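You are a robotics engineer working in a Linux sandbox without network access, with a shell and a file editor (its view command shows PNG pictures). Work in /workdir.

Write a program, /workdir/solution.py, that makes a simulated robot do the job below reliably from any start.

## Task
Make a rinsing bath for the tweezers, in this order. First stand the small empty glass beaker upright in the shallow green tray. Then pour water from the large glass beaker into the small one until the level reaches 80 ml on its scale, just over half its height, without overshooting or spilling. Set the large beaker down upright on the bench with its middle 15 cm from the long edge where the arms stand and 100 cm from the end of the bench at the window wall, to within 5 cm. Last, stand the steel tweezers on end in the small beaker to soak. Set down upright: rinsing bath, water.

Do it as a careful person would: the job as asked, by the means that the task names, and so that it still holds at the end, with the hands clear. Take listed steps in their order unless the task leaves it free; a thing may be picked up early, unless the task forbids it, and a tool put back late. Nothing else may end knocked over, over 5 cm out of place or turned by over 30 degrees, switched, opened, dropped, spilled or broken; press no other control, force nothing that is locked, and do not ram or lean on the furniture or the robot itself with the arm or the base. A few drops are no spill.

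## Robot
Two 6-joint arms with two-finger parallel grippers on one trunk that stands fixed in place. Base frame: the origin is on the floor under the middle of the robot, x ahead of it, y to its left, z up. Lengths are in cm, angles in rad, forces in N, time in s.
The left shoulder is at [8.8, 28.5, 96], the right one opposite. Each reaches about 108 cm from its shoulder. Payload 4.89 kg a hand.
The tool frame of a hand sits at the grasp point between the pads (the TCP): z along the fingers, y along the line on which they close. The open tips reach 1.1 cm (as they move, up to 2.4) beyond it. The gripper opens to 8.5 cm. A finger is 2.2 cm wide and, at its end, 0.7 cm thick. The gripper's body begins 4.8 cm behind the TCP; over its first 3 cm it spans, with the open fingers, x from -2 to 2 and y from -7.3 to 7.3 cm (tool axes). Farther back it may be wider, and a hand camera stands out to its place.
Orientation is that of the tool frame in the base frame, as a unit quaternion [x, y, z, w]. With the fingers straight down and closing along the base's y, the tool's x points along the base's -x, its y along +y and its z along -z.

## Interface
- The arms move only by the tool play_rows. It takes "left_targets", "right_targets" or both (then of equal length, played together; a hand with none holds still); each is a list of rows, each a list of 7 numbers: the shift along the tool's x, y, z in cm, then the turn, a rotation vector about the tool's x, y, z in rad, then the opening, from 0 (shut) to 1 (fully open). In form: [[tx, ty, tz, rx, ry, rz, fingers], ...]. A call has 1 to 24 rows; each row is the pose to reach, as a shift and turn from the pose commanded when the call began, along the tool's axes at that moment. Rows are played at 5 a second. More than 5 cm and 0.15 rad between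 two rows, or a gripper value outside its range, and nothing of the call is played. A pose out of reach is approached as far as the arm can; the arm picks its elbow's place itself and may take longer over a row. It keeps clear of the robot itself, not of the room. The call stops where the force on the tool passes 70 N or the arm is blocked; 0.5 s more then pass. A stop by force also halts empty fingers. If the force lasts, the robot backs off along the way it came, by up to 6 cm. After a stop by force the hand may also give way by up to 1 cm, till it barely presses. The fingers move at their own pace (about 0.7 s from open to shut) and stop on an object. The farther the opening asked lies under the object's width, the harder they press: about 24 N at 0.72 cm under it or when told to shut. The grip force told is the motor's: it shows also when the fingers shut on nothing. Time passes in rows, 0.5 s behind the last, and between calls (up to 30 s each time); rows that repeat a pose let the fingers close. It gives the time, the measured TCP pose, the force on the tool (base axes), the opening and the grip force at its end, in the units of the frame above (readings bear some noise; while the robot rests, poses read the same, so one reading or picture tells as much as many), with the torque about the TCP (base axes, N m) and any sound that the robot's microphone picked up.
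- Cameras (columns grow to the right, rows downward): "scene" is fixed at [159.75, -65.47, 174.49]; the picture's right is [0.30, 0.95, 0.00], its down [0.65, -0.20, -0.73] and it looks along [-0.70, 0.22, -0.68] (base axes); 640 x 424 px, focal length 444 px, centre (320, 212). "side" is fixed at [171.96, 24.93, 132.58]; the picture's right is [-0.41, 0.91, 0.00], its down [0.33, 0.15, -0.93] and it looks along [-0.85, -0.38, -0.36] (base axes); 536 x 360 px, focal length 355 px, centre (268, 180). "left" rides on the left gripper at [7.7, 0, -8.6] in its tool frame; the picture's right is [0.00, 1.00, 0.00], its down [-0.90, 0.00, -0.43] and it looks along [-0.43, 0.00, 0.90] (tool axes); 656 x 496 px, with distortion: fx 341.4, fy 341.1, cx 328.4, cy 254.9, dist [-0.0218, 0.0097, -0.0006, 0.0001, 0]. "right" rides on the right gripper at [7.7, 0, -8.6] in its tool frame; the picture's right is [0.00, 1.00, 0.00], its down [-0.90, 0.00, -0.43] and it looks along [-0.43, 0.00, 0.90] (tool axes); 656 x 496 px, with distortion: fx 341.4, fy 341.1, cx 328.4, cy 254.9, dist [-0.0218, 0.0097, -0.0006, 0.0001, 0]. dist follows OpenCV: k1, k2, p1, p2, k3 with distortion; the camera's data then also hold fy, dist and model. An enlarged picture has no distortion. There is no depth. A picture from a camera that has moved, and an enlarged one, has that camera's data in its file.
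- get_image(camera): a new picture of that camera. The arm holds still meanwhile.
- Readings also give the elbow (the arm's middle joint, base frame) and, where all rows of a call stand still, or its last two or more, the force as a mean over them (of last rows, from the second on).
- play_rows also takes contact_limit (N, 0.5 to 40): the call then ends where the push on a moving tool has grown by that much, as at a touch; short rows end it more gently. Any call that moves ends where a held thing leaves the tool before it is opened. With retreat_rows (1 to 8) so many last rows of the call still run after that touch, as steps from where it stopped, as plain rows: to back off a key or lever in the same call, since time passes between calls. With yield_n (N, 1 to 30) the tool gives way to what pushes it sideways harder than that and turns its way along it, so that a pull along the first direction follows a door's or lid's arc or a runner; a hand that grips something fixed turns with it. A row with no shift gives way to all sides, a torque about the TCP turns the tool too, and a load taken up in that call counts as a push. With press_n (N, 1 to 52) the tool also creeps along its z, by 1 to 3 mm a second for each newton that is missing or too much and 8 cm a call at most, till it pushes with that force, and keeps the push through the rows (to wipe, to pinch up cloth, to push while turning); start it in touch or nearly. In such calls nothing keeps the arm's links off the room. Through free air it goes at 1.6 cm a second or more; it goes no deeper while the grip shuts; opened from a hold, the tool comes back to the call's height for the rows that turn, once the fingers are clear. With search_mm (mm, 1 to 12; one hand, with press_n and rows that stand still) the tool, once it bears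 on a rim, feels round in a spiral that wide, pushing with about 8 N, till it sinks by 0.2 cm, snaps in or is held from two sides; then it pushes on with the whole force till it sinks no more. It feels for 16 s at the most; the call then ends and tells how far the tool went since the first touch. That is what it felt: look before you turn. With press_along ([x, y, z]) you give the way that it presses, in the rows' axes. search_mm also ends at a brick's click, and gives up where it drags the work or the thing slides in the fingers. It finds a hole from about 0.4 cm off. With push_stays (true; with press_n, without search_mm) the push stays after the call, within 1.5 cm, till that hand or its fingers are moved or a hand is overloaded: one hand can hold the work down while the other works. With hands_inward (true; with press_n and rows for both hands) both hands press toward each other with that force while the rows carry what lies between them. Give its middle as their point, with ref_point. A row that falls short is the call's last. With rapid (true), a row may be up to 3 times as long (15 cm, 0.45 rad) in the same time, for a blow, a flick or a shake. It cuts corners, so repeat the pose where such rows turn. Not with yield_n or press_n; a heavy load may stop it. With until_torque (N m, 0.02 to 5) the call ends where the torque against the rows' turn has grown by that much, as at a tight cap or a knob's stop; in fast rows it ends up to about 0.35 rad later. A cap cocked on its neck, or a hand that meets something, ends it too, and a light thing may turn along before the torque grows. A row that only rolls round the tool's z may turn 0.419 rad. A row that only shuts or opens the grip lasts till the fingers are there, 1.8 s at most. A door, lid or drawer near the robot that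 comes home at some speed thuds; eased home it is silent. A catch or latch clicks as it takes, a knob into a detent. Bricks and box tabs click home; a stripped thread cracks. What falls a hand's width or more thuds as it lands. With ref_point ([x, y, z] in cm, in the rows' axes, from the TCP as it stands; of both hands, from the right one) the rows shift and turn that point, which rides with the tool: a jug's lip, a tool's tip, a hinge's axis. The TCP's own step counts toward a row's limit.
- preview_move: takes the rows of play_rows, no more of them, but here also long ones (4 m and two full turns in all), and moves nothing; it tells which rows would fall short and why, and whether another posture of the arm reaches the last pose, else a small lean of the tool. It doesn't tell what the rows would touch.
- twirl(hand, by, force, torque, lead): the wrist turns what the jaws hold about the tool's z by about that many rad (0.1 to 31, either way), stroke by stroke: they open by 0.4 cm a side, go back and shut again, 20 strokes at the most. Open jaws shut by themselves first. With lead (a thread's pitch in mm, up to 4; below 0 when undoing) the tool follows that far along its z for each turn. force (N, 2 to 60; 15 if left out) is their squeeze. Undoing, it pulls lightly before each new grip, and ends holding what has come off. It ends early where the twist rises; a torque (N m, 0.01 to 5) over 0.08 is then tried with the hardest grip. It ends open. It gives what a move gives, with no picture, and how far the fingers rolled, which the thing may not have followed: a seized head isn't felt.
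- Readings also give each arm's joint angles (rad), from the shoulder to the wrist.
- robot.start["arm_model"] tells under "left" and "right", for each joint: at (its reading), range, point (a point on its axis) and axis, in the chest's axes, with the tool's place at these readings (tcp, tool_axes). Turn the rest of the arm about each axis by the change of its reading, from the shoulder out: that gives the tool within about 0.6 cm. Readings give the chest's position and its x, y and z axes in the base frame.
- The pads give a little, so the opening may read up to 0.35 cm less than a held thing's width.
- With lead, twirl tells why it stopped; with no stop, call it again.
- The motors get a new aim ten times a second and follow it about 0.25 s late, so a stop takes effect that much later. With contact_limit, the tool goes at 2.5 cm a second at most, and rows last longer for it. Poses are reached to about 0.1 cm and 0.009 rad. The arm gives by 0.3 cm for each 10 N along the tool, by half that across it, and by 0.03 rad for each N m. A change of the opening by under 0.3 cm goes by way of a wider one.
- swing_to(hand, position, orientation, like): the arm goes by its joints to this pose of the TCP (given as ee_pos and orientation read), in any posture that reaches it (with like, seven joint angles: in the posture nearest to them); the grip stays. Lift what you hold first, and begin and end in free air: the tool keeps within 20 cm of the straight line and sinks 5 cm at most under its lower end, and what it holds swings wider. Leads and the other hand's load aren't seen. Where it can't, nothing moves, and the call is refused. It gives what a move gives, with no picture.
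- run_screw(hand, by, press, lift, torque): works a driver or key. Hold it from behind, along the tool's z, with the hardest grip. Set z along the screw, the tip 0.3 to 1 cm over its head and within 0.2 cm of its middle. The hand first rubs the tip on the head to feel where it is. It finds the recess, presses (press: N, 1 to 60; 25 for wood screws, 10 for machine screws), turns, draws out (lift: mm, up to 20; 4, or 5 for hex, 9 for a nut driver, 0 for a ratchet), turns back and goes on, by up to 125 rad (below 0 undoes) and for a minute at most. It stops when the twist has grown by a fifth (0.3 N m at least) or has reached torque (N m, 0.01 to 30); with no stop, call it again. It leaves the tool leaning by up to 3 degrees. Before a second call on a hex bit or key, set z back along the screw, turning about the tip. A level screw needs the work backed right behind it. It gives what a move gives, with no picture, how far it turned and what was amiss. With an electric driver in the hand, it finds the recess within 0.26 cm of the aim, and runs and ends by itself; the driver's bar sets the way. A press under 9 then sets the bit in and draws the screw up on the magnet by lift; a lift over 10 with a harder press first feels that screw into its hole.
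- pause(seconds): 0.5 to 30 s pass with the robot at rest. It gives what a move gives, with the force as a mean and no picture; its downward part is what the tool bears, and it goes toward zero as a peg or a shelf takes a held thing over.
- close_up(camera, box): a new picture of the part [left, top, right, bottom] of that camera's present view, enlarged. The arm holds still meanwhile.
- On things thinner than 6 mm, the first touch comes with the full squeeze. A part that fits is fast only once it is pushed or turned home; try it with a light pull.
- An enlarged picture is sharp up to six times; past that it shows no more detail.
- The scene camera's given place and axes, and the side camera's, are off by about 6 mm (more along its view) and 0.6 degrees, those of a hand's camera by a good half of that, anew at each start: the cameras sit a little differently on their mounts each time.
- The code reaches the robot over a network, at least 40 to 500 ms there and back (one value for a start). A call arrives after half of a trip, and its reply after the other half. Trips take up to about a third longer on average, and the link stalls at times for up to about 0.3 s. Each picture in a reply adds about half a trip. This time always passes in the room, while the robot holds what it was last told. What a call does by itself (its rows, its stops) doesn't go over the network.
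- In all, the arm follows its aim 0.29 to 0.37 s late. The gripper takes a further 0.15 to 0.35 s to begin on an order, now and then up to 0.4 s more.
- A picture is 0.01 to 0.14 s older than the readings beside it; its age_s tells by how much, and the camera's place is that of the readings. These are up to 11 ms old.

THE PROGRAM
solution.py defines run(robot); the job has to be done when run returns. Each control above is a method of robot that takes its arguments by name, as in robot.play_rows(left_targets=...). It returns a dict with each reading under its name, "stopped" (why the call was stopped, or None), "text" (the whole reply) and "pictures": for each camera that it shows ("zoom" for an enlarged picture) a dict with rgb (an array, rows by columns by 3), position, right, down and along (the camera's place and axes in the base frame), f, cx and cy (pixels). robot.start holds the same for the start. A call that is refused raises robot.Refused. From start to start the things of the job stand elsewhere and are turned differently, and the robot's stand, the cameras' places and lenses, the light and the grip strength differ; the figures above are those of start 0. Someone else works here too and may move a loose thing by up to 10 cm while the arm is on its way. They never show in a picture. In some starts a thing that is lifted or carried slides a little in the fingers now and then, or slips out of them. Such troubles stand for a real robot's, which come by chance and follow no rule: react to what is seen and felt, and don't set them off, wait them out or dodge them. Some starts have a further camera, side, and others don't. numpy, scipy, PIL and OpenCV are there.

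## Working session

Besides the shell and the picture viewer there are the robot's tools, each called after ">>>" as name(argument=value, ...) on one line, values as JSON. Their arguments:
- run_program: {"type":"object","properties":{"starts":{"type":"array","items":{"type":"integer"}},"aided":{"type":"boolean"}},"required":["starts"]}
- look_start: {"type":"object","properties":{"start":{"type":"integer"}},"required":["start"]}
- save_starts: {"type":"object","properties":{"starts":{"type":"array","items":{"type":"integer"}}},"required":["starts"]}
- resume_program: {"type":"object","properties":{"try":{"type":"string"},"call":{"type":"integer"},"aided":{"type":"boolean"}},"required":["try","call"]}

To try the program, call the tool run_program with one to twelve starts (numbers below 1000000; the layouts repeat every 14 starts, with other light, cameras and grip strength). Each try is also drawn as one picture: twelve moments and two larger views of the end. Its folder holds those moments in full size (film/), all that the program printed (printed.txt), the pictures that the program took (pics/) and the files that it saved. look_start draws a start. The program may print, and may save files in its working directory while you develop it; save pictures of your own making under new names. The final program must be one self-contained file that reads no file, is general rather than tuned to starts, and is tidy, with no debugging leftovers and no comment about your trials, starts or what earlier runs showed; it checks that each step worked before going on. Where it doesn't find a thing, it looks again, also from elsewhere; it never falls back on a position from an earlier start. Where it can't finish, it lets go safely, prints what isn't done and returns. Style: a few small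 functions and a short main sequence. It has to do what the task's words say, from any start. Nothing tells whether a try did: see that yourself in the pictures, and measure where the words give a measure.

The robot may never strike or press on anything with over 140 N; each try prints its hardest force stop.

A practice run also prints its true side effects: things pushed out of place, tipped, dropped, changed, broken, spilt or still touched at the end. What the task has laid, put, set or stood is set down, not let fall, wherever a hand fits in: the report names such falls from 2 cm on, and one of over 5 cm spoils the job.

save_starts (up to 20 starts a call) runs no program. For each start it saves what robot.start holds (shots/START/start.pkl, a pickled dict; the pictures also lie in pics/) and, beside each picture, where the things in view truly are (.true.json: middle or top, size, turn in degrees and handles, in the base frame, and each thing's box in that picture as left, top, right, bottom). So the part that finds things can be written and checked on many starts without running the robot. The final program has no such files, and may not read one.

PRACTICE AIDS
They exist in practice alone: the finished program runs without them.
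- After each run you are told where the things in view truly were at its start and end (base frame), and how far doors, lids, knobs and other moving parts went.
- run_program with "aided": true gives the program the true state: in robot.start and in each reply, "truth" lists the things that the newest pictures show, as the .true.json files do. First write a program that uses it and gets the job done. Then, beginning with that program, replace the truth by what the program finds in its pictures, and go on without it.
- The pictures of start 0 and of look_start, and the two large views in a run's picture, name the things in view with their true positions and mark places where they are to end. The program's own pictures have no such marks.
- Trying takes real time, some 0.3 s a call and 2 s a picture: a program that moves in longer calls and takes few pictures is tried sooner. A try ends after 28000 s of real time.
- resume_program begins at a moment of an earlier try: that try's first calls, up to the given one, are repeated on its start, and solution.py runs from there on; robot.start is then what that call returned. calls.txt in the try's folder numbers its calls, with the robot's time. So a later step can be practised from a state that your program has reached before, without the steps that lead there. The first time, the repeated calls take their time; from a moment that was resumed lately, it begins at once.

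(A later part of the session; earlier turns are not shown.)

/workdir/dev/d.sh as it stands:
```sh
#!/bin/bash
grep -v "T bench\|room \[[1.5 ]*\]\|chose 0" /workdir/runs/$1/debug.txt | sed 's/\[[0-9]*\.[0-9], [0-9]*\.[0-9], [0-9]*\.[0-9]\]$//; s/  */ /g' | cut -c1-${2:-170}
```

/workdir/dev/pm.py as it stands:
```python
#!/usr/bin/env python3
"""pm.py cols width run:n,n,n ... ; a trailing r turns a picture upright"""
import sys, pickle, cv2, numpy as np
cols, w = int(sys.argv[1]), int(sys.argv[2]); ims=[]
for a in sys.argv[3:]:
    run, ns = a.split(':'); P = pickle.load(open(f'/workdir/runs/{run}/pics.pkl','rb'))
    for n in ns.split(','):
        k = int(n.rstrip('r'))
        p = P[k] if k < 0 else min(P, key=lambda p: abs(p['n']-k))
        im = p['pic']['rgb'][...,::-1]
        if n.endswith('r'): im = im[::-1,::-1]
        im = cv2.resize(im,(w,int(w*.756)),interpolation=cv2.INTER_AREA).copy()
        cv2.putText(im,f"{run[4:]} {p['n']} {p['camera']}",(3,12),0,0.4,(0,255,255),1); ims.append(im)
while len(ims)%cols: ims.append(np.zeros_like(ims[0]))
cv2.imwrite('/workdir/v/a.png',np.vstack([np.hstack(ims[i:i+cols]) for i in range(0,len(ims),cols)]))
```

>>> run_program(starts=[27,20,28,29,30,32,34,37,39,40,41,33], aided=true)

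```text
start 27: the program ran to its end; ended at 294 s after 203 calls; force stops 0; side effects: none; picture: runs/012_start27/film.png
truly, at the start (base frame, cm): small rinsing beaker middle [43.1, 19.9, 78.5], turned -11.0 degrees; good cell tray top [42.7, -12.7, 75.2], turned -73.0 degrees; water beaker middle [43.0, 8.9, 79.7], turned 82.0 degrees; bench back strip top [46.0, -65.0, 75.0], turned 90.0 degrees; steel tweezers middle [43.8, -38.7, 75.4], turned 162.0 degrees; blue sponge bowl middle [60.2, 27.0, 78.4], turned 90.0 degrees; sponge middle [47.0, 32.0, 76.6]; sliding cell contact middle [71.2, 15.3, 78.5], slid to 0.0 (shut 0.0, open 1.5); lithium cell middle [73.0, 25.8, 76.3], turned 180.0 degrees; lithium cell middle [73.0, 28.4, 76.3], turned 180.0 degrees; lithium cell middle [73.0, 23.2, 76.3], turned 180.0 degrees; lithium cell middle [73.0, 31.0, 76.3], turned -180.0 degrees; lithium cell middle [73.0, 33.6, 76.3], turned -180.0 degrees; untested cell tray middle [73.0, 31.0, 76.1], turned 90.0 degrees; lithium cell middle [73.0, 36.2, 76.3], turned 180.0 degrees; load test key middle [75.2, 14.0, 77.8], slid to -0.0 (shut 0.0, open 0.3)
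truly, at the end (base frame, cm): small rinsing beaker middle [42.7, -12.5, 78.9], turned -40.0 degrees; good cell tray top [42.7, -12.7, 75.2], turned -73.0 degrees; water beaker middle [48.1, -29.9, 79.7], turned -119.0 degrees; bench back strip top [46.0, -65.0, 75.0], turned 90.0 degrees; steel tweezers middle [43.2, -11.7, 80.8], turned 37.0 degrees; mint pen cup middle [64.5, -55.5, 79.6], turned 90.0 degrees; bench rag middle [45.7, 51.3, 75.3], its own corners [[52.6, 43.8, 75.3], [53.0, 57.8, 75.3], [39.1, 58.5, 75.5], [38.7, 44.6, 75.3]], 100% lying open; sponge middle [47.0, 32.0, 76.6]; blue sponge bowl middle [60.2, 27.0, 78.4], turned 90.0 degrees; glue gun middle [70.7, -71.7, 76.3], turned 82.0 degrees; glue gun trigger middle [70.6, -71.2, 76.3], turned to -0.0 degrees (shut 0.0, open 20.0); aluminium heat sink middle [64.5, -44.5, 76.4], turned 102.0 degrees; lithium cell middle [73.0, 38.8, 76.3], turned -180.0 degrees; lithium cell middle [73.0, 36.2, 76.3], turned 180.0 degrees; lithium cell middle [73.0, 33.6, 76.3], turned -180.0 degrees; lithium cell middle [73.0, 31.0, 76.3], turned -180.0 degrees
truly, parts that move: sliding cell contact slides from 0 (shut) to 15 (open) mm: 0 at the start, 0 to 0 on the way, 0 at the end; load test key slides from 0 (shut) to 3 (open) mm: -0 at the start, -0 to -0 on the way, -0 at the end; tweezers leg turns from 0 (shut) to 5 (open) degrees: -0 at the start, -0 to 4.8 on the way, -0 at the end; glue gun trigger turns from 0 (shut) to 20 (open) degrees: -0 at the start, -0 to -0 on the way, -0 at the end; power strip switch turns from -12 (shut) to 12 (open) degrees: 12 at the start, 12 to 12 on the way, 12 at the end
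The level stands at 80 ml.
The rinsing bath is made.

start 20: the program ran to its end; ended at 327 s after 192 calls; force stops 0; side effects: none; picture: runs/012_start20/film.png
truly, at the start (base frame, cm): small rinsing beaker middle [35.8, 21.1, 78.5], turned -97.0 degrees; good cell tray top [37.7, -14.5, 75.2], turned 18.0 degrees; water beaker middle [46.1, 13.2, 79.7], turned 90.0 degrees; bench back strip top [46.0, -65.0, 75.0], turned 90.0 degrees; steel tweezers middle [38.3, -51.9, 75.4], turned 29.0 degrees; blue sponge bowl middle [60.2, 27.0, 78.4], turned 90.0 degrees; sliding cell contact middle [71.2, 15.3, 78.5], slid to 0.0 (shut 0.0, open 1.5); lithium cell middle [73.0, 23.2, 76.3], turned 180.0 degrees; lithium cell middle [73.0, 25.8, 76.3], turned 180.0 degrees; sponge middle [47.0, 32.0, 76.6]; load test key middle [75.2, 14.0, 77.8], slid to -0.0 (shut 0.0, open 0.3); lithium cell middle [73.0, 28.4, 76.3], turned 180.0 degrees; lithium cell middle [73.0, 31.0, 76.3], turned -180.0 degrees; untested cell tray middle [73.0, 31.0, 76.1], turned 90.0 degrees; lithium cell middle [73.0, 33.6, 76.3], turned -180.0 degrees; cell tester middle [73.2, 10.7, 77.1], turned 90.0 degrees
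truly, at the end (base frame, cm): small rinsing beaker middle [37.5, -14.3, 78.9], turned -97.0 degrees; good cell tray top [37.7, -14.5, 75.2], turned 18.0 degrees; water beaker middle [48.0, -30.0, 79.7], turned -118.0 degrees; bench back strip top [46.0, -65.0, 75.0], turned 90.0 degrees; steel tweezers middle [37.8, -13.5, 80.8], turned 43.0 degrees; mint pen cup middle [64.5, -55.5, 79.6], turned 90.0 degrees; bench rag middle [45.7, 51.3, 75.3], its own corners [[52.6, 43.8, 75.3], [53.0, 57.8, 75.3], [39.1, 58.5, 75.5], [38.7, 44.6, 75.3]], 100% lying open; sponge middle [47.0, 32.0, 76.6]; blue sponge bowl middle [60.2, 27.0, 78.4], turned 90.0 degrees; glue gun middle [70.7, -71.7, 76.3], turned 82.0 degrees; glue gun trigger middle [70.6, -71.2, 76.3], turned to -0.0 degrees (shut 0.0, open 20.0); aluminium heat sink middle [64.5, -44.5, 76.4], turned 102.0 degrees; lithium cell middle [73.0, 38.8, 76.3], turned -180.0 degrees; lithium cell middle [73.0, 36.2, 76.3], turned 180.0 degrees; lithium cell middle [73.0, 33.6, 76.3], turned -180.0 degrees; lithium cell middle [73.0, 31.0, 76.3], turned -180.0 degrees
truly, parts that move: sliding cell contact slides from 0 (shut) to 15 (open) mm: 0 at the start, 0 to 0 on the way, 0 at the end; load test key slides from 0 (shut) to 3 (open) mm: -0 at the start, -0 to -0 on the way, -0 at the end; power strip switch turns from -12 (shut) to 12 (open) degrees: 12 at the start, 12 to 12 on the way, 12 at the end; tweezers leg turns from 0 (shut) to 5 (open) degrees: -0 at the start, -0 to 2 on the way, -0 at the end; glue gun trigger turns from 0 (shut) to 20 (open) degrees: -0 at the start, -0 to -0 on the way, -0 at the end
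The level stands at 81 ml.
The rinsing bath is made.

start 28: the program ran to its end; ended at 283 s after 199 calls; force stops 0; side effects: none; picture: runs/012_start28/film.png
truly, at the start (base frame, cm): small rinsing beaker middle [72.1, 36.2, 78.5], turned -121.0 degrees; good cell tray top [75.4, 1.9, 75.2], turned -168.0 degrees; water beaker middle [87.8, 20.9, 79.7], turned -86.0 degrees; bench back strip top [76.0, -50.0, 75.0], turned 90.0 degrees; steel tweezers middle [65.0, -39.6, 75.4], turned 77.0 degrees; sponge middle [77.0, 47.0, 76.6]; blue sponge bowl middle [90.2, 42.0, 78.4], turned 90.0 degrees; tweezers leg middle [65.7, -38.5, 75.4], turned to -0.0 degrees (shut 0.0, open 5.0); good cell tray middle [75.4, 1.9, 76.3], turned -168.0 degrees; bench rag middle [75.7, 66.3, 75.3], its own corners [[82.6, 58.8, 75.3], [83.0, 72.8, 75.3], [69.1, 73.5, 75.5], [68.7, 59.6, 75.3]], 100% lying open
truly, at the end (base frame, cm): small rinsing beaker middle [75.2, 2.1, 78.9], turned -120.0 degrees; good cell tray top [75.4, 1.9, 75.2], turned -168.0 degrees; water beaker middle [77.9, -15.0, 79.7], turned -154.0 degrees; bench back strip top [76.0, -50.0, 75.0], turned 90.0 degrees; steel tweezers middle [75.3, 3.2, 80.7], turned 51.0 degrees; sponge middle [77.0, 47.0, 76.6]
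truly, parts that move: tweezers leg turns from 0 (shut) to 5 (open) degrees: -0 at the start, -0 to 3.7 on the way, -0 at the end; glue gun trigger turns from 0 (shut) to 20 (open) degrees: -0 at the start, -0 to -0 on the way, -0 at the end; sliding cell contact slides from 0 (shut) to 15 (open) mm: 0 at the start, 0 to 0 on the way, 0 at the end; power strip switch turns from -12 (shut) to 12 (open) degrees: 12 at the start, 12 to 12 on the way, 12 at the end; load test key slides from 0 (shut) to 3 (open) mm: -0 at the start, -0 to -0 on the way, -0 at the end
The level stands at 81 ml.
The rinsing bath is made.

start 29: the program ran to its end; ended at 338 s after 287 calls; force stops 0; side effects: none; picture: runs/012_start29/film.png
truly, at the start (base frame, cm): small rinsing beaker middle [54.3, 14.3, 78.5], turned -70.0 degrees; good cell tray top [53.1, -8.6, 75.2], turned -14.0 degrees; water beaker middle [39.0, 6.0, 79.7], turned 114.0 degrees; bench back strip top [41.0, -60.0, 75.0], turned 90.0 degrees; steel tweezers middle [52.1, -43.4, 75.4], turned 96.0 degrees; aluminium heat sink middle [59.5, -39.5, 76.4], turned 102.0 degrees; iron plug middle [70.5, -24.5, 79.6], turned 90.0 degrees; tweezers leg middle [52.4, -42.1, 75.4], turned to -0.0 degrees (shut 0.0, open 5.0); mint pen cup middle [59.5, -50.5, 79.6], turned 90.0 degrees; brown scrap bowl middle [74.0, -36.5, 76.4], turned 90.0 degrees; sliding cell contact middle [66.2, 20.3, 78.5], slid to 0.0 (shut 0.0, open 1.5); good cell tray middle [53.1, -8.6, 76.3], turned -14.0 degrees; load test key middle [70.2, 19.0, 77.8], slid to -0.0 (shut 0.0, open 0.3); cell tester middle [68.2, 15.7, 77.1], turned 90.0 degrees; blue sponge bowl middle [55.2, 32.0, 78.4], turned 90.0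 degrees; power strip switch middle [70.5, -5.0, 78.5], turned to 12.0 degrees (shut -12.0, open 12.0)
truly, at the end (base frame, cm): small rinsing beaker middle [52.9, -8.6, 78.9], turned -64.0 degrees; good cell tray top [53.1, -8.6, 75.2], turned -14.0 degrees; water beaker middle [42.7, -24.9, 79.7], turned -78.0 degrees; bench back strip top [41.0, -60.0, 75.0], turned 90.0 degrees; steel tweezers middle [54.5, -40.9, 75.1], turned 110.0 degrees; mint pen cup middle [59.5, -50.5, 79.6], turned 90.0 degrees; blue sponge bowl middle [55.2, 32.0, 78.4], turned 90.0 degrees; sponge middle [42.0, 37.0, 76.6]; glue gun middle [65.7, -66.7, 76.3], turned 82.0 degrees; glue gun trigger middle [65.6, -66.2, 76.3], turned to -0.0 degrees (shut 0.0, open 20.0); lithium cell middle [68.0, 43.8, 76.3], turned -180.0 degrees; lithium cell middle [68.0, 41.2, 76.3], turned 180.0 degrees; lithium cell middle [68.0, 38.6, 76.3], turned -180.0 degrees; bench rag middle [40.7, 56.3, 75.3], its own corners [[47.6, 48.8, 75.3], [48.0, 62.8, 75.3], [34.1, 63.5, 75.5], [33.7, 49.6, 75.3]], 100% lying open; lithium cell middle [68.0, 36.0, 76.3], turned -180.0 degrees; untested cell tray middle [68.0, 36.0, 76.1], turned 90.0 degrees
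truly, parts that move: tweezers leg turns from 0 (shut) to 5 (open) degrees: -0 at the start, -0 to 2.4 on the way, -0 at the end; sliding cell contact slides from 0 (shut) to 15 (open) mm: 0 at the start, 0 to 0 on the way, 0 at the end; load test key slides from 0 (shut) to 3 (open) mm: -0 at the start, -0 to -0 on the way, -0 at the end; power strip switch turns from -12 (shut) to 12 (open) degrees: 12 at the start, 12 to 12 on the way, 12 at the end; glue gun trigger turns from 0 (shut) to 20 (open) degrees: -0 at the start, -0 to -0 on the way, -0 at the end
The level stands at 82 ml.
Trying to stand the tweezers in the bath: the load has slipped out of the right hand.
Trying to stand the tweezers in the bath: the tweezers are not in sight.
Trying to stand the tweezers in the bath: the tweezers are not in sight.
Trying to stand the tweezers in the bath: the tweezers are not in sight.
Trying to stand the tweezers in the bath: the tweezers are not in sight.
Trying to stand the tweezers in the bath: the tweezers are not in sight.
Not done: stand the tweezers in the bath.

start 30: the program ran to its end; ended at 254 s after 190 calls; force stops 0; side effects: none; picture: runs/012_start30/film.png
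truly, at the start (base frame, cm): small rinsing beaker middle [37.8, 19.7, 78.5], turned 115.0 degrees; good cell tray top [40.9, -12.2, 75.2], turned 87.0 degrees; water beaker middle [47.2, 7.6, 79.7], turned 166.0 degrees; bench back strip top [46.0, -60.0, 75.0], turned 90.0 degrees; steel tweezers middle [33.7, -33.1, 75.4], turned 94.0 degrees; iron plug middle [75.5, -24.5, 79.6], turned 90.0 degrees; aluminium heat sink middle [64.5, -39.5, 76.4], turned 102.0 degrees; blue sponge bowl middle [60.2, 32.0, 78.4], turned 90.0 degrees; sliding cell contact middle [71.2, 20.3, 78.5], slid to 0.0 (shut 0.0, open 1.5); mint pen cup middle [64.5, -50.5, 79.6], turned 90.0 degrees; load test key middle [75.2, 19.0, 77.8], slid to -0.0 (shut 0.0, open 0.3); cell tester middle [73.2, 15.7, 77.1], turned 90.0 degrees; sponge middle [47.0, 37.0, 76.6]; lithium cell middle [73.0, 28.2, 76.3], turned 180.0 degrees; brown scrap bowl middle [79.0, -36.5, 76.4], turned 90.0 degrees; lithium cell middle [73.0, 30.8, 76.3], turned 180.0 degrees
truly, at the end (base frame, cm): small rinsing beaker middle [40.8, -12.4, 78.9], turned 116.0 degrees; good cell tray top [40.9, -12.2, 75.2], turned 87.0 degrees; water beaker middle [47.9, -24.8, 79.7], turned -92.0 degrees; bench back strip top [46.0, -60.0, 75.0], turned 90.0 degrees; steel tweezers middle [41.1, -11.3, 80.8], turned 44.0 degrees; sponge middle [47.0, 37.0, 76.6]; mint pen cup middle [64.5, -50.5, 79.6], turned 90.0 degrees; blue sponge bowl middle [60.2, 32.0, 78.4], turned 90.0 degrees; bench rag middle [45.7, 56.3, 75.3], its own corners [[52.6, 48.8, 75.3], [53.0, 62.8, 75.3], [39.1, 63.5, 75.5], [38.7, 49.6, 75.3]], 100% lying open; glue gun middle [70.7, -66.7, 76.3], turned 82.0 degrees; glue gun trigger middle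 [70.6, -66.2, 76.3], turned to -0.0 degrees (shut 0.0, open 20.0); lithium cell middle [73.0, 41.2, 76.3], turned 180.0 degrees; lithium cell middle [73.0, 38.6, 76.3], turned -180.0 degrees; lithium cell middle [73.0, 36.0, 76.3], turned -180.0 degrees; untested cell tray middle [73.0, 36.0, 76.1], turned 90.0 degrees; lithium cell middle [73.0, 33.4, 76.3], turned 180.0 degrees
truly, parts that move: sliding cell contact slides from 0 (shut) to 15 (open) mm: 0 at the start, 0 to 0 on the way, 0 at the end; load test key slides from 0 (shut) to 3 (open) mm: -0 at the start, -0 to -0 on the way, -0 at the end; tweezers leg turns from 0 (shut) to 5 (open) degrees: -0 at the start, -0 to 3.1 on the way, -0 at the end; power strip switch turns from -12 (shut) to 12 (open) degrees: 12 at the start, 12 to 12 on the way, 12 at the end; glue gun trigger turns from 0 (shut) to 20 (open) degrees: -0 at the start, -0 to -0 on the way, -0 at the end
The level stands at 80 ml.
The rinsing bath is made.

start 32: the program ran to its end; ended at 364 s after 265 calls; force stops 0; side effects: none; picture: runs/012_start32/film.png
truly, at the start (base frame, cm): small rinsing beaker middle [50.0, 15.2, 78.5], turned 177.0 degrees; good cell tray top [40.8, -6.1, 75.2], turned 108.0 degrees; water beaker middle [42.1, 6.1, 79.7], turned 7.0 degrees; bench back strip top [46.0, -60.0, 75.0], turned 90.0 degrees; steel tweezers middle [46.6, -51.6, 75.4], turned 27.0 degrees; blue sponge bowl middle [60.2, 32.0, 78.4], turned 90.0 degrees; sliding cell contact middle [71.2, 20.3, 78.5], slid to 0.0 (shut 0.0, open 1.5); iron plug middle [75.5, -24.5, 79.6], turned 90.0 degrees; sponge middle [47.0, 37.0, 76.6]; aluminium heat sink middle [64.5, -39.5, 76.4], turned 102.0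 degrees; load test key middle [75.2, 19.0, 77.8], slid to -0.0 (shut 0.0, open 0.3); cell tester middle [73.2, 15.8, 77.1], turned 90.0 degrees; lithium cell middle [73.0, 28.2, 76.3], turned -180.0 degrees; mint pen cup middle [64.5, -50.5, 79.6], turned 90.0 degrees; lithium cell middle [73.0, 30.8, 76.3], turned -180.0 degrees; lithium cell middle [73.0, 33.4, 76.3], turned -180.0 degrees
truly, at the end (base frame, cm): small rinsing beaker middle [40.6, -5.9, 78.9], turned 172.0 degrees; good cell tray top [40.8, -6.1, 75.2], turned 108.0 degrees; water beaker middle [48.1, -25.0, 79.7], turned -80.0 degrees; bench back strip top [46.0, -60.0, 75.0], turned 90.0 degrees; steel tweezers middle [40.9, -4.9, 80.7], turned -115.0 degrees; sponge middle [47.0, 37.0, 76.6]; mint pen cup middle [64.5, -50.5, 79.6], turned 90.0 degrees; blue sponge bowl middle [60.2, 32.0, 78.4], turned 90.0 degrees; glue gun middle [70.8, -66.6, 76.3], turned 82.0 degrees; glue gun trigger middle [70.6, -66.2, 76.3], turned to -0.0 degrees (shut 0.0, open 20.0); lithium cell middle [73.0, 43.8, 76.3], turned -180.0 degrees; lithium cell middle [73.0, 41.2, 76.3], turned -180.0 degrees; lithium cell middle [73.0, 38.6, 76.3], turned -180.0 degrees; lithium cell middle [73.0, 36.0, 76.3], turned -180.0 degrees; untested cell tray middle [73.0, 36.0, 76.1], turned 90.0 degrees; lithium cell middle [73.0, 33.4, 76.3], turned -180.0 degrees
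truly, parts that move: sliding cell contact slides from 0 (shut) to 15 (open) mm: 0 at the start, 0 to 0 on the way, 0 at the end; load test key slides from 0 (shut) to 3 (open) mm: -0 at the start, -0 to -0 on the way, -0 at the end; tweezers leg turns from 0 (shut) to 5 (open) degrees: -0 at the start, -0 to 2.6 on the way, -0 at the end; glue gun trigger turns from 0 (shut) to 20 (open) degrees: -0 at the start, -0 to -0 on the way, -0 at the end; power strip switch turns from -12 (shut) to 12 (open) degrees: 12 at the start, 12 to 12 on the way, 12 at the end
The level stands at 80 ml.
Trying to stand the tweezers in the bath: the load has slipped out of the right hand.
Trying to stand the tweezers in the bath: the load has slipped out of the right hand.
The rinsing bath is made.

start 34: the program ran to its end; ended at 327 s after 216 calls; force stops 0; side effects: none; picture: runs/012_start34/film.png
truly, at the start (base frame, cm): small rinsing beaker middle [35.8, 21.2, 78.5], turned -97.0 degrees; good cell tray top [37.7, -14.5, 75.2], turned 18.0 degrees; water beaker middle [46.1, 13.2, 79.7], turned 90.0 degrees; bench back strip top [46.0, -65.0, 75.0], turned 90.0 degrees; steel tweezers middle [38.3, -51.9, 75.4], turned 29.0 degrees; blue sponge bowl middle [60.2, 27.0, 78.4], turned 90.0 degrees; sponge middle [47.0, 32.0, 76.6]; iron plug middle [75.5, -29.5, 79.6], turned 90.0 degrees; sliding cell contact middle [71.2, 15.3, 78.5], slid to 0.0 (shut 0.0, open 1.5); aluminium heat sink middle [64.5, -44.5, 76.4], turned 102.0 degrees; load test key middle [75.2, 14.0, 77.8], slid to -0.0 (shut 0.0, open 0.3); lithium cell middle [73.0, 23.2, 76.3], turned -180.0 degrees; mint pen cup middle [64.5, -55.5, 79.6], turned 90.0 degrees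; lithium cell middle [73.0, 25.8, 76.3], turned -180.0 degrees; cell tester middle [73.2, 10.8, 77.1], turned 90.0 degrees; lithium cell middle [73.0, 28.4, 76.3], turned -180.0 degrees
truly, at the end (base frame, cm): small rinsing beaker middle [37.6, -14.5, 78.9], turned -101.0 degrees; good cell tray top [37.7, -14.5, 75.2], turned 18.0 degrees; water beaker middle [48.0, -29.9, 79.7], turned -116.0 degrees; bench back strip top [46.0, -65.0, 75.0], turned 90.0 degrees; steel tweezers middle [37.9, -13.6, 80.8], turned 47.0 degrees; mint pen cup middle [64.5, -55.5, 79.6], turned 90.0 degrees; bench rag middle [45.6, 51.3, 75.3], its own corners [[52.6, 43.8, 75.3], [52.9, 57.8, 75.3], [39.1, 58.6, 75.5], [38.7, 44.6, 75.3]], 100% lying open; sponge middle [47.0, 32.0, 76.6]; blue sponge bowl middle [60.2, 27.0, 78.4], turned 90.0 degrees; glue gun middle [70.8, -71.6, 76.3], turned 82.0 degrees; glue gun trigger middle [70.6, -71.2, 76.3], turned to -0.0 degrees (shut 0.0, open 20.0); aluminium heat sink middle [64.5, -44.5, 76.4], turned 102.0 degrees; lithium cell middle [73.0, 38.8, 76.3], turned -180.0 degrees; lithium cell middle [73.0, 36.2, 76.3], turned -180.0 degrees; lithium cell middle [73.0, 33.6, 76.3], turned -180.0 degrees; lithium cell middle [73.0, 31.0, 76.3], turned -180.0 degrees
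truly, parts that move: sliding cell contact slides from 0 (shut) to 15 (open) mm: 0 at the start, 0 to 0 on the way, 0 at the end; load test key slides from 0 (shut) to 3 (open) mm: -0 at the start, -0 to -0 on the way, -0 at the end; tweezers leg turns from 0 (shut) to 5 (open) degrees: -0 at the start, -0 to -0 on the way, -0 at the end; glue gun trigger turns from 0 (shut) to 20 (open) degrees: -0 at the start, -0 to -0 on the way, -0 at the end; power strip switch turns from -12 (shut) to 12 (open) degrees: 12 at the start, 12 to 12 on the way, 12 at the end
Trying to stand the small beaker in the tray: the small beaker is not where it was seen.
The level stands at 78 ml.
The rinsing bath is made.

start 37: the program ran to its end; ended at 297 s after 189 calls; force stops 0; side effects: none; picture: runs/012_start37/film.png
truly, at the start (base frame, cm): small rinsing beaker middle [49.1, 18.7, 78.5], turned 147.0 degrees; good cell tray top [32.8, -7.0, 75.2], turned 122.0 degrees; water beaker middle [44.4, 9.0, 79.7], turned 179.0 degrees; bench back strip top [41.0, -55.0, 75.0], turned 90.0 degrees; steel tweezers middle [34.6, -25.6, 75.4], turned -83.0 degrees; iron plug middle [70.5, -19.5, 79.6], turned 90.0 degrees; aluminium heat sink middle [59.5, -34.5, 76.4], turned 102.0 degrees; mint pen cup middle [59.5, -45.5, 79.6], turned 90.0 degrees; brown scrap bowl middle [74.0, -31.5, 76.4], turned 90.0 degrees; blue sponge bowl middle [55.2, 37.0, 78.4], turned 90.0 degrees; sliding cell contact middle [66.2, 25.3, 78.5], slid to 0.0 (shut 0.0, open 1.5); power strip switch middle [70.5, 0.0, 78.5], turned to 12.0 degrees (shut -12.0, open 12.0); load test key middle [70.2, 24.0, 77.8], slid to -0.0 (shut 0.0, open 0.3); iron stand middle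 [83.0, -12.0, 77.1], turned 90.0 degrees; cell tester middle [68.2, 20.7, 77.1], turned 90.0 degrees; sponge middle [42.0, 42.0, 76.6]
truly, at the end (base frame, cm): small rinsing beaker middle [32.9, -7.1, 78.9], turned 147.0 degrees; good cell tray top [32.8, -7.0, 75.2], turned 122.0 degrees; water beaker middle [43.0, -20.1, 79.7], turned -89.0 degrees; bench back strip top [41.0, -55.0, 75.0], turned 90.0 degrees; steel tweezers middle [33.2, -6.1, 80.8], turned 43.0 degrees; blue sponge bowl middle [55.2, 37.0, 78.4], turned 90.0 degrees; sponge middle [42.0, 42.0, 76.6]; glue gun middle [65.7, -61.7, 76.3], turned 82.0 degrees; mint pen cup middle [59.5, -45.5, 79.6], turned 90.0 degrees; glue gun trigger middle [65.6, -61.2, 76.3], turned to -0.0 degrees (shut 0.0, open 20.0); lithium cell middle [68.0, 46.2, 76.3], turned 180.0 degrees; lithium cell middle [68.0, 43.6, 76.3], turned -180.0 degrees; lithium cell middle [68.0, 48.8, 76.3], turned -180.0 degrees; lithium cell middle [68.0, 41.0, 76.3], turned -180.0 degrees; lithium cell middle [68.0, 38.4, 76.3], turned 180.0 degrees; untested cell tray middle [68.0, 41.0, 76.1], turned 90.0 degrees
truly, parts that move: sliding cell contact slides from 0 (shut) to 15 (open) mm: 0 at the start, 0 to 0 on the way, 0 at the end; power strip switch turns from -12 (shut) to 12 (open) degrees: 12 at the start, 12 to 12 on the way, 12 at the end; load test key slides from 0 (shut) to 3 (open) mm: -0 at the start, -0 to -0 on the way, -0 at the end; tweezers leg turns from 0 (shut) to 5 (open) degrees: -0 at the start, -0 to 1.5 on the way, -0 at the end; glue gun trigger turns from 0 (shut) to 20 (open) degrees: -0 at the start, -0 to -0 on the way, -0 at the end
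The level stands at 80 ml.
The rinsing bath is made.

start 39: the program ran to its end; ended at 471 s after 316 calls; force stops 0; side effects: none; picture: runs/012_start39/film.png
truly, at the start (base frame, cm): small rinsing beaker middle [32.1, 19.6, 78.5], turned -1.0 degrees; good cell tray top [41.2, -6.5, 75.2], turned 54.0 degrees; water beaker middle [36.0, 10.3, 79.7], turned 131.0 degrees; bench back strip top [41.0, -60.0, 75.0], turned 90.0 degrees; steel tweezers middle [41.3, -54.9, 75.4], turned -72.0 degrees; sliding cell contact middle [66.2, 20.3, 78.5], slid to 0.0 (shut 0.0, open 1.5); load test key middle [70.2, 19.0, 77.8], slid to -0.0 (shut 0.0, open 0.3); cell tester middle [68.2, 15.7, 77.1], turned 90.0 degrees; blue sponge bowl middle [55.2, 32.0, 78.4], turned 90.0 degrees; lithium cell middle [68.0, 28.2, 76.3], turned 180.0 degrees; lithium cell middle [68.0, 30.8, 76.3], turned 180.0 degrees; power strip switch middle [70.5, -5.0, 78.5], turned to 12.0 degrees (shut -12.0, open 12.0); lithium cell middle [68.0, 33.4, 76.3], turned 180.0 degrees; pen middle [79.0, 17.0, 75.5], turned 102.0 degrees; lithium cell middle [68.0, 36.0, 76.3], turned -180.0 degrees; untested cell tray middle [68.0, 36.0, 76.1], turned 90.0 degrees
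truly, at the end (base frame, cm): small rinsing beaker middle [40.9, -6.5, 78.9], turned -35.0 degrees; good cell tray top [41.2, -6.5, 75.2], turned 54.0 degrees; water beaker middle [43.1, -24.4, 79.7], turned -105.0 degrees; bench back strip top [41.0, -60.0, 75.0], turned 90.0 degrees; steel tweezers middle [41.3, -45.2, 75.6], turned -78.0 degrees; mint pen cup middle [59.6, -50.6, 79.6], turned 90.0 degrees; blue sponge bowl middle [55.2, 32.0, 78.4], turned 90.0 degrees; sponge middle [42.0, 37.0, 76.6]; glue gun middle [65.7, -66.7, 76.3], turned 82.0 degrees; glue gun trigger middle [65.6, -66.2, 76.3], turned to -0.0 degrees (shut 0.0, open 20.0); lithium cell middle [68.0, 41.2, 76.3], turned 180.0 degrees; lithium cell middle [68.0, 38.6, 76.3], turned -180.0 degrees; bench rag middle [40.7, 56.3, 75.3], its own corners [[47.6, 48.8, 75.3], [48.0, 62.8, 75.3], [34.1, 63.5, 75.5], [33.7, 49.6, 75.3]], 100% lying open; lithium cell middle [68.0, 36.0, 76.3], turned -180.0 degrees; untested cell tray middle [68.0, 36.0, 76.1], turned 90.0 degrees; lithium cell middle [68.0, 33.4, 76.3], turned 180.0 degrees
truly, parts that move: sliding cell contact slides from 0 (shut) to 15 (open) mm: 0 at the start, 0 to 0 on the way, 0 at the end; load test key slides from 0 (shut) to 3 (open) mm: -0 at the start, -0 to -0 on the way, -0 at the end; power strip switch turns from -12 (shut) to 12 (open) degrees: 12 at the start, 12 to 12 on the way, 12 at the end; tweezers leg turns from 0 (shut) to 5 (open) degrees: -0 at the start, -0 to 3.6 on the way, -0 at the end; glue gun trigger turns from 0 (shut) to 20 (open) degrees: -0 at the start, -0 to -0 on the way, -0 at the end
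The level stands at 79 ml.
Trying to stand the tweezers in the bath: the load has slipped out of the right hand.
Trying to stand the tweezers in the bath: the load has slipped out of the right hand.
Trying to stand the tweezers in the bath: the tweezers are not in sight.
Trying to stand the tweezers in the bath: the hand met something over the tweezers.
Trying to stand the tweezers in the bath: the tweezers are not in sight.
Trying to stand the tweezers in the bath: the tweezers are not in sight.
Not done: stand the tweezers in the bath.

start 40: the program ran to its end; ended at 347 s after 262 calls; force stops 0; side effects: none; picture: runs/012_start40/film.png
truly, at the start (base frame, cm): small rinsing beaker middle [53.2, 23.6, 78.5], turned 5.0 degrees; good cell tray top [48.5, -4.3, 75.2], turned 43.0 degrees; water beaker middle [62.5, 13.4, 79.7], turned -51.0 degrees; bench back strip top [51.0, -60.0, 75.0], turned 90.0 degrees; steel tweezers middle [49.4, -41.6, 75.4], turned 27.0 degrees; blue sponge bowl middle [65.2, 32.0, 78.4], turned 90.0 degrees; sponge middle [52.0, 37.0, 76.6]; sliding cell contact middle [76.2, 20.3, 78.5], slid to 0.0 (shut 0.0, open 1.5); lithium cell middle [78.0, 30.8, 76.3], turned 180.0 degrees; lithium cell middle [78.0, 28.2, 76.3], turned 180.0 degrees; lithium cell middle [78.0, 33.4, 76.3], turned 180.0 degrees; lithium cell middle [78.0, 36.0, 76.3], turned -180.0 degrees; lithium cell middle [78.0, 38.6, 76.3], turned -180.0 degrees; untested cell tray middle [78.0, 36.0, 76.1], turned 90.0 degrees; load test key middle [80.2, 19.0, 77.8], slid to -0.0 (shut 0.0, open 0.3); lithium cell middle [78.0, 41.2, 76.3], turned 180.0 degrees
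truly, at the end (base frame, cm): small rinsing beaker middle [48.2, -4.3, 78.9], turned 5.0 degrees; good cell tray top [48.5, -4.3, 75.2], turned 43.0 degrees; water beaker middle [53.1, -24.7, 79.7], turned -93.0 degrees; bench back strip top [51.0, -60.0, 75.0], turned 90.0 degrees; steel tweezers middle [48.5, -3.3, 80.8], turned 60.0 degrees; sponge middle [52.0, 37.0, 76.6]; bench rag middle [50.7, 56.3, 75.3], its own corners [[57.6, 48.8, 75.3], [58.0, 62.8, 75.3], [44.1, 63.5, 75.5], [43.7, 49.6, 75.3]], 100% lying open; blue sponge bowl middle [65.2, 32.0, 78.4], turned 90.0 degrees; mint pen cup middle [69.5, -50.5, 79.6], turned 90.0 degrees; glue gun middle [75.7, -66.7, 76.3], turned 82.0 degrees; glue gun trigger middle [75.6, -66.2, 76.3], turned to -0.0 degrees (shut 0.0, open 20.0); untested cell tray middle [78.0, 36.0, 76.1], turned 90.0 degrees; aluminium heat sink middle [69.5, -39.5, 76.4], turned 102.0 degrees
truly, parts that move: sliding cell contact slides from 0 (shut) to 15 (open) mm: 0 at the start, 0 to 0 on the way, 0 at the end; load test key slides from 0 (shut) to 3 (open) mm: -0 at the start, -0 to -0 on the way, -0 at the end; tweezers leg turns from 0 (shut) to 5 (open) degrees: -0 at the start, -0 to 1.4 on the way, -0 at the end; glue gun trigger turns from 0 (shut) to 20 (open) degrees: -0 at the start, -0 to -0 on the way, -0 at the end; power strip switch turns from -12 (shut) to 12 (open) degrees: 12 at the start, 12 to 12 on the way, 12 at the end
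The level stands at 83 ml.
Trying to stand the tweezers in the bath: the load has slipped out of the right hand.
Trying to stand the tweezers in the bath: the tweezers are not in sight.
The rinsing bath is made.

start 41: the program ran to its end; ended at 344 s after 235 calls; force stops 0; side effects: none; picture: runs/012_start41/film.png
truly, at the start (base frame, cm): small rinsing beaker middle [43.1, 19.9, 78.5], turned -11.0 degrees; good cell tray top [42.7, -12.7, 75.2], turned -73.0 degrees; water beaker middle [43.0, 8.9, 79.7], turned 82.0 degrees; bench back strip top [46.0, -65.0, 75.0], turned 90.0 degrees; steel tweezers middle [43.8, -38.7, 75.4], turned 162.0 degrees; blue sponge bowl middle [60.2, 27.0, 78.4], turned 90.0 degrees; sponge middle [47.0, 32.0, 76.6]; sliding cell contact middle [71.2, 15.3, 78.5], slid to 0.0 (shut 0.0, open 1.5); lithium cell middle [73.0, 23.2, 76.3], turned 180.0 degrees; good cell tray middle [42.7, -12.7, 76.3], turned -73.0 degrees; lithium cell middle [73.0, 25.8, 76.3], turned 180.0 degrees; tweezers leg middle [42.8, -37.8, 75.4], turned to -0.0 degrees (shut 0.0, open 5.0); load test key middle [75.2, 14.0, 77.8], slid to -0.0 (shut 0.0, open 0.3); lithium cell middle [73.0, 28.4, 76.3], turned 180.0 degrees; cell tester middle [73.2, 10.7, 77.1], turned 90.0 degrees; lithium cell middle [73.0, 31.0, 76.3], turned -180.0 degrees
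truly, at the end (base frame, cm): small rinsing beaker middle [42.6, -12.7, 78.9], turned -41.0 degrees; good cell tray top [42.7, -12.7, 75.2], turned -73.0 degrees; water beaker middle [48.1, -29.9, 79.7], turned -109.0 degrees; bench back strip top [46.0, -65.0, 75.0], turned 90.0 degrees; steel tweezers middle [43.3, -12.0, 80.8], turned 38.0 degrees; mint pen cup middle [64.5, -55.5, 79.6], turned 90.0 degrees; bench rag middle [45.7, 51.3, 75.3], its own corners [[52.6, 43.8, 75.3], [53.0, 57.8, 75.3], [39.1, 58.5, 75.5], [38.7, 44.6, 75.3]], 100% lying open; sponge middle [47.0, 32.0, 76.6]; blue sponge bowl middle [60.2, 27.0, 78.4], turned 90.0 degrees; glue gun middle [70.7, -71.7, 76.3], turned 82.0 degrees; glue gun trigger middle [70.6, -71.2, 76.3], turned to -0.0 degrees (shut 0.0, open 20.0); aluminium heat sink middle [64.5, -44.5, 76.4], turned 102.0 degrees; lithium cell middle [73.0, 38.8, 76.3], turned -180.0 degrees; lithium cell middle [73.0, 36.2, 76.3], turned 180.0 degrees; lithium cell middle [73.0, 33.6, 76.3], turned -180.0 degrees; lithium cell middle [73.0, 31.0, 76.3], turned -180.0 degrees
truly, parts that move: sliding cell contact slides from 0 (shut) to 15 (open) mm: 0 at the start, 0 to 0 on the way, 0 at the end; tweezers leg turns from 0 (shut) to 5 (open) degrees: -0 at the start, -0 to 4.8 on the way, -0 at the end; load test key slides from 0 (shut) to 3 (open) mm: -0 at the start, -0 to -0 on the way, -0 at the end; power strip switch turns from -12 (shut) to 12 (open) degrees: 12 at the start, 12 to 12 on the way, 12 at the end; glue gun trigger turns from 0 (shut) to 20 (open) degrees: -0 at the start, -0 to -0 on the way, -0 at the end
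The level stands at 80 ml.
The rinsing bath is made.

start 33: the program ran to its end; ended at 291 s after 200 calls; force stops 0; side effects: none; picture: runs/012_start33/film.png
truly, at the start (base frame, cm): small rinsing beaker middle [42.1, 18.3, 78.5], turned -105.0 degrees; good cell tray top [50.4, -7.5, 75.2], turned -62.0 degrees; water beaker middle [52.7, 12.1, 79.7], turned 2.0 degrees; bench back strip top [51.0, -65.0, 75.0], turned 90.0 degrees; steel tweezers middle [45.4, -61.4, 75.4], turned -77.0 degrees; blue sponge bowl middle [65.2, 27.0, 78.4], turned 90.0 degrees; sponge middle [52.0, 32.0, 76.6]; sliding cell contact middle [76.2, 15.3, 78.5], slid to 0.0 (shut 0.0, open 1.5); lithium cell middle [78.0, 23.2, 76.3], turned 180.0 degrees; lithium cell middle [78.0, 25.8, 76.3], turned 180.0 degrees; lithium cell middle [78.0, 28.4, 76.3], turned 180.0 degrees; lithium cell middle [78.0, 31.0, 76.3], turned -180.0 degrees; load test key middle [80.2, 14.0, 77.8], slid to -0.0 (shut 0.0, open 0.3); untested cell tray middle [78.0, 31.0, 76.1], turned 90.0 degrees; lithium cell middle [78.0, 33.6, 76.3], turned -180.0 degrees; cell tester middle [78.2, 10.7, 77.1], turned 90.0 degrees
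truly, at the end (base frame, cm): small rinsing beaker middle [50.4, -7.1, 78.9], turned -106.0 degrees; good cell tray top [50.4, -7.5, 75.2], turned -62.0 degrees; water beaker middle [53.3, -29.7, 79.7], turned -144.0 degrees; bench back strip top [51.0, -65.0, 75.0], turned 90.0 degrees; steel tweezers middle [50.8, -6.3, 80.8], turned 41.0 degrees; bench rag middle [50.7, 51.3, 75.3], its own corners [[57.6, 43.8, 75.3], [58.0, 57.8, 75.3], [44.1, 58.5, 75.5], [43.7, 44.6, 75.3]], 100% lying open; sponge middle [52.0, 32.0, 76.6]; mint pen cup middle [69.5, -55.5, 79.6], turned 90.0 degrees; blue sponge bowl middle [65.2, 27.0, 78.4], turned 90.0 degrees; glue gun middle [75.7, -71.7, 76.3], turned 82.0 degrees; aluminium heat sink middle [69.5, -44.5, 76.4], turned 102.0 degrees; glue gun trigger middle [75.6, -71.2, 76.3], turned to -0.0 degrees (shut 0.0, open 20.0); lithium cell middle [78.0, 38.8, 76.3], turned -180.0 degrees; lithium cell middle [78.0, 36.2, 76.3], turned 180.0 degrees; lithium cell middle [78.0, 33.6, 76.3], turned -180.0 degrees; lithium cell middle [78.0, 31.0, 76.3], turned -180.0 degrees
truly, parts that move: sliding cell contact slides from 0 (shut) to 15 (open) mm: 0 at the start, 0 to 0 on the way, 0 at the end; load test key slides from 0 (shut) to 3 (open) mm: -0 at the start, -0 to -0 on the way, -0 at the end; power strip switch turns from -12 (shut) to 12 (open) degrees: 12 at the start, 12 to 12 on the way, 12 at the end; tweezers leg turns from 0 (shut) to 5 (open) degrees: -0 at the start, -0 to 2.6 on the way, -0 at the end; glue gun trigger turns from 0 (shut) to 20 (open) degrees: -0 at the start, -0 to -0 on the way, -0 at the end
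The level stands at 80 ml.
The rinsing bath is made.
```

```bash
cd /workdir; for s in 29 32 39 40; do echo == $s; dev/d.sh 012_start$s 130 | sed 's/row [0-9, ]*(/(/; s/out of reach, approached as far as the arm can//' | awk '/ tweezers \[/{f=1} f' | grep -v "T water\|measure\|tray\|preview\|stopped\|chose\|room" | head -34; done
```

```text
== 29
154 206.8 tweezers [ 52.35 -43.4 ] 96.0 0.72
158 210.1 tweezers [ 52.2 -43.3] 95.0 0.75
160 215.0 tweezers [ 52.25 -43.3 ] 95.0 0.75
162 220.3 touch -0.22 turn 1.0
164 223.7 pinch 0.36
165 226.3 text heard: thud
165 226.3 T steel [ 54.5 -40.9 75.1 110. ] ('r', 77.7)
165 226.3 SETBACK the load has slipped out of the right hand
189 248.7 tweezers [ 57.9 -38.3] 104.0 0.44
189 248.7 SETBACK the tweezers are not in sight
212 269.4 tweezers [ 54.6 -40.85] 288.0 0.37
212 269.4 SETBACK the tweezers are not in sight
235 290.4 tweezers [ 57.9 -37.9] 104.0 0.4
235 290.4 SETBACK the tweezers are not in sight
259 313.0 tweezers [ 54.6 -40.8] 288.0 0.44
259 313.0 SETBACK the tweezers are not in sight
282 334.2 tweezers [ 64.05 -39.65] 284.0 0.41
282 334.2 SETBACK the tweezers are not in sight
287 337.4 END
== 32
155 218.2 tweezers [ 46.8 -51.65] 28.0 0.64
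159 221.4 tweezers [ 46.5 -51.85] 27.0 0.74
161 226.4 tweezers [ 46.6 -51.8] 27.0 0.73
163 231.8 touch -0.2 turn 1.0
165 235.4 T steel [ 46.6 -51.7 75.4 29. ]
165 235.4 pinch 0.35
166 237.6 T steel [ 47. -52. 75.4 28. ] ('r', 77.8)
166 237.6 SETBACK the load has slipped out of the right hand
192 262.4 tweezers [ 46.95 -52.25] 28.0 0.73
196 265.7 tweezers [ 47.05 -52.2 ] 28.0 0.75
198 270.7 tweezers [ 47.05 -52.25] 28.0 0.75
200 276.0 touch -0.22 turn 0.0
202 279.4 pinch 0.35
203 282.6 T steel [ 46.9 -52. 91.1 29. ] ('r', 77.8)
206 284.7 text heard: thud, thud
206 284.7 T steel [ 47. -43.1 75.1 -124. ] ('r', 93.5)
206 284.7 SETBACK the load has slipped out of the right hand
230 305.9 tweezers [ 46.95 -43.1 ] 56.0 0.47
234 309.4 tweezers [ 46.5 -43.7] 56.0 0.74
236 314.4 tweezers [ 47. -42.95] 56.0 0.73
238 319.8 touch -0.23 turn 0.0
240 323.2 pinch 0.47
241 326.4 T steel [ 47.1 -43. 90.9 -123. ] ('r', 77.7)
244 328.7 T steel [ 47. -43. 96.2 -123. ] ('r', 93.5)
245 333.1 T steel [ 41.3 -4.5 93.3 -116. ] ('r', 98.8)
249 337.0 bath [-0.05 0.1 ] 0.68
250 339.1 T steel [ 41.4 -4.5 90.5 -118. ] ('r', 98.5)
251 339.1 hold right [-0.15 0. 0.6 ] -2.58 0.57 unmoved 0.55 gap 0.47
252 341.2 T steel [ 41.4 -4.5 90.4 -116. ] ('r', 95.7)
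253 346.7 T steel [ 41. -4.9 81.9 -119. ] ('r', 95.6)
254 348.7 T steel [ 41.2 -5. 81.2 -120. ] ('r', 87.3)
254 348.7 dip True 0.12
256 350.6 T steel [ 40.9 -4.9 80.7 -115. ]
258 353.6 in bath [0.37 0.37 0.49 0.54 0.61 0.65 0.65 0.65 0.65 0.66 0.66]
== 39
158 254.2 tweezers [ 41.2 -54.85] 288.0 0.78
162 260.6 tweezers [ 41.15 -54.9 ] 287.0 0.74
164 266.2 tweezers [ 41.15 -54.95] 288.0 0.73
166 272.6 touch -0.23 turn 0.0
168 276.5 T steel [ 41.3 -55. 75.4 -70. ]
168 276.5 pinch 0.34
169 280.1 text heard: thud
169 280.1 T steel [ 46.8 -50.8 75.4 -95. ] ('r', 77.7)
169 280.1 SETBACK the load has slipped out of the right hand
193 307.8 tweezers [ 47.2 -50.65] 264.0 0.71
197 314.8 tweezers [ 47.2 -50.65] 265.0 0.73
199 320.3 tweezers [ 47.15 -50.8 ] 265.0 0.74
201 326.0 touch -0.22 turn -1.0
203 329.5 T steel [ 47.1 -50.8 75.4 -97. ]
203 329.5 pinch 0.36
204 332.8 T steel [ 47. -50.7 91.2 -97. ] ('r', 77.8)
207 335.9 T steel [ 46.9 -50.7 96.3 -97. ] ('r', 93.6)
208 339.0 text heard: thud, thud
208 339.0 T steel [ 41.3 -45.2 75.6 -78. ] ('r', 98.7)
208 339.0 SETBACK the load has slipped out of the right hand
232 365.7 tweezers [ 58.15 -37.9 ] 104.0 0.38
232 365.7 SETBACK the tweezers are not in sight
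255 392.8 tweezers [ 58.6 -40.2] 280.0 0.5
259 398.4 tweezers [ 57.5 -41.75] 281.0 0.49
261 404.1 tweezers [ 57.4 -40.4] 280.0 0.51
262 406.4 SETBACK the hand met something over the tweezers
288 439.3 tweezers [ 57.85 -38.9 ] 100.0 0.41
288 439.3 SETBACK the tweezers are not in sight
311 466.2 tweezers [ 58.6 -40.9] 280.0 0.43
311 466.2 SETBACK the tweezers are not in sight
316 470.5 END
== 40
156 209.6 tweezers [ 49.4 -41.75] 28.0 0.68
160 212.8 tweezers [ 49.45 -41.75] 27.0 0.75
162 217.7 tweezers [ 49.55 -41.75] 27.0 0.75
164 223.1 touch -0.2 turn 1.0
166 225.9 pinch 0.34
167 228.2 T steel [ 49.3 -41.1 75.4 32. ] ('r', 77.8)
167 228.2 SETBACK the load has slipped out of the right hand
193 252.8 tweezers [ 49.4 -41.15] 32.0 0.71
197 256.0 tweezers [ 49.45 -41.15] 32.0 0.75
198 260.9 T steel [ 51.2 -35.8 75.4 11. ]
199 260.9 tweezers [ 46.05 -37.1 ] 26.0 0.12
199 260.9 SETBACK the tweezers are not in sight
200 260.9 T steel [ 52. -33.8 75.4 9. ]
227 289.8 tweezers [ 52.1 -33.8] 8.0 0.61
231 294.2 tweezers [ 52.15 -33.9 ] 9.0 0.73
233 299.2 tweezers [ 52.2 -33.9] 9.0 0.74
235 304.4 touch -0.21 turn -1.0
237 308.0 T steel [ 52. -33.6 75.4 9. ]
237 308.0 pinch 0.36
238 311.1 T steel [ 52. -33.7 91.1 9. ] ('r', 77.8)
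241 313.4 T steel [ 52. -33.8 96.4 9. ] ('r', 93.5)
242 318.3 T steel [48.9 -3.1 93.1 57. ] ('r', 98.8)
246 321.9 bath [-0.3 0.2] 0.64
247 324.0 T steel [49.1 -3.2 90.3 58. ] ('r', 98.5)
248 324.0 hold right [ 0.15 -0.3 0.6 ] -0.29 0.55 unmoved 0.54 gap 0.36
250 331.6 T steel [48.8 -3.8 81.7 59. ] ('r', 95.6)
251 332.9 T steel [48.8 -3.7 81.3 59. ] ('r', 87.4)
251 332.9 dip True 0.49
253 334.2 T steel [48.5 -3.3 80.8 60. ]
255 336.9 in bath [0.41 0.37 0.35 0.39 0.48 0.51 0.52 0.51 0.51 0.51 0.52]
262 346.8 END
```

```bash
cd /workdir && grep -H "SLID\|portion" runs/012_start*/debug.txt | sed 's/runs.012_//; s/.debug.txt//; s/  */ /g' | cut -c1-100; python3 dev/pm.py 4 480 012_start29:185,189,259 012_start39:232 012_start32:230,234,236,251
```

```text
start20:116 187.1 portion 66.62 67.0 66.5 169.96
start20:125 203.2 portion 69.07 80.5 80.75 169.96
start27:120 166.5 portion 66.74 67.0 65.0 169.24
start27:129 180.3 portion 69.5 80.5 80.25 169.24
start28:117 156.8 portion 66.99 67.0 66.5 167.78
start28:126 170.9 portion 69.44 80.5 80.75 167.78
start29:106 133.1 hold left [ 0.5 -0.05 -0.3 ] -2.58 0.8 unmoved 0.65 SLID gap 6.95
start29:114 147.0 portion 64.66 67.0 55.5 166.33
start29:123 159.7 portion 69.35 80.5 82.25 166.33
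start30:116 141.3 portion 67.61 67.0 70.5 164.15
start30:125 153.9 portion 69.24 80.5 79.5 164.15
start32:108 143.6 hold left [ 0.3 0.15 -0.4 ] 0.0 0.83 unmoved 0.76 SLID gap 6.9
start32:116 157.7 portion 66.38 67.0 63.25 171.42
start32:125 170.8 portion 69.49 80.5 79.75 171.42
start33:117 164.0 portion 65.05 67.0 55.0 179.41
start33:126 177.2 portion 69.84 80.5 80.25 179.41
start33:149 208.6 hold left [ 0.8 0.1 -0.2] 3.44 0.79 unmoved 0.71 SLID gap 7.04
start34:140 200.6 portion 66.99 67.0 66.0 167.78
start34:149 215.2 portion 69.54 80.5 78.5 167.78
start37:114 163.4 portion 67.74 67.0 71.5 163.43
start37:123 178.1 portion 69.16 80.5 79.75 163.43
start39:118 183.7 portion 66.62 67.0 71.5 169.96
start39:127 199.2 portion 68.05 80.5 79.0 169.96
start39:144 233.0 hold left [ 0.1 -0.05 -0.45] -1.15 0.82 unmoved 0.75 SLID gap 6.76
start40:115 151.1 portion 65.65 67.0 62.75 175.77
start40:124 164.0 portion 68.86 80.5 83.0 175.77
start41:119 176.3 portion 66.38 67.0 70.5 171.42
start41:128 191.1 portion 68.01 80.5 75.5 171.42
start41:137 205.8 portion 68.62 80.5 75.5 171.42
start41:146 220.6 portion 69.23 80.5 80.5 171.42
```

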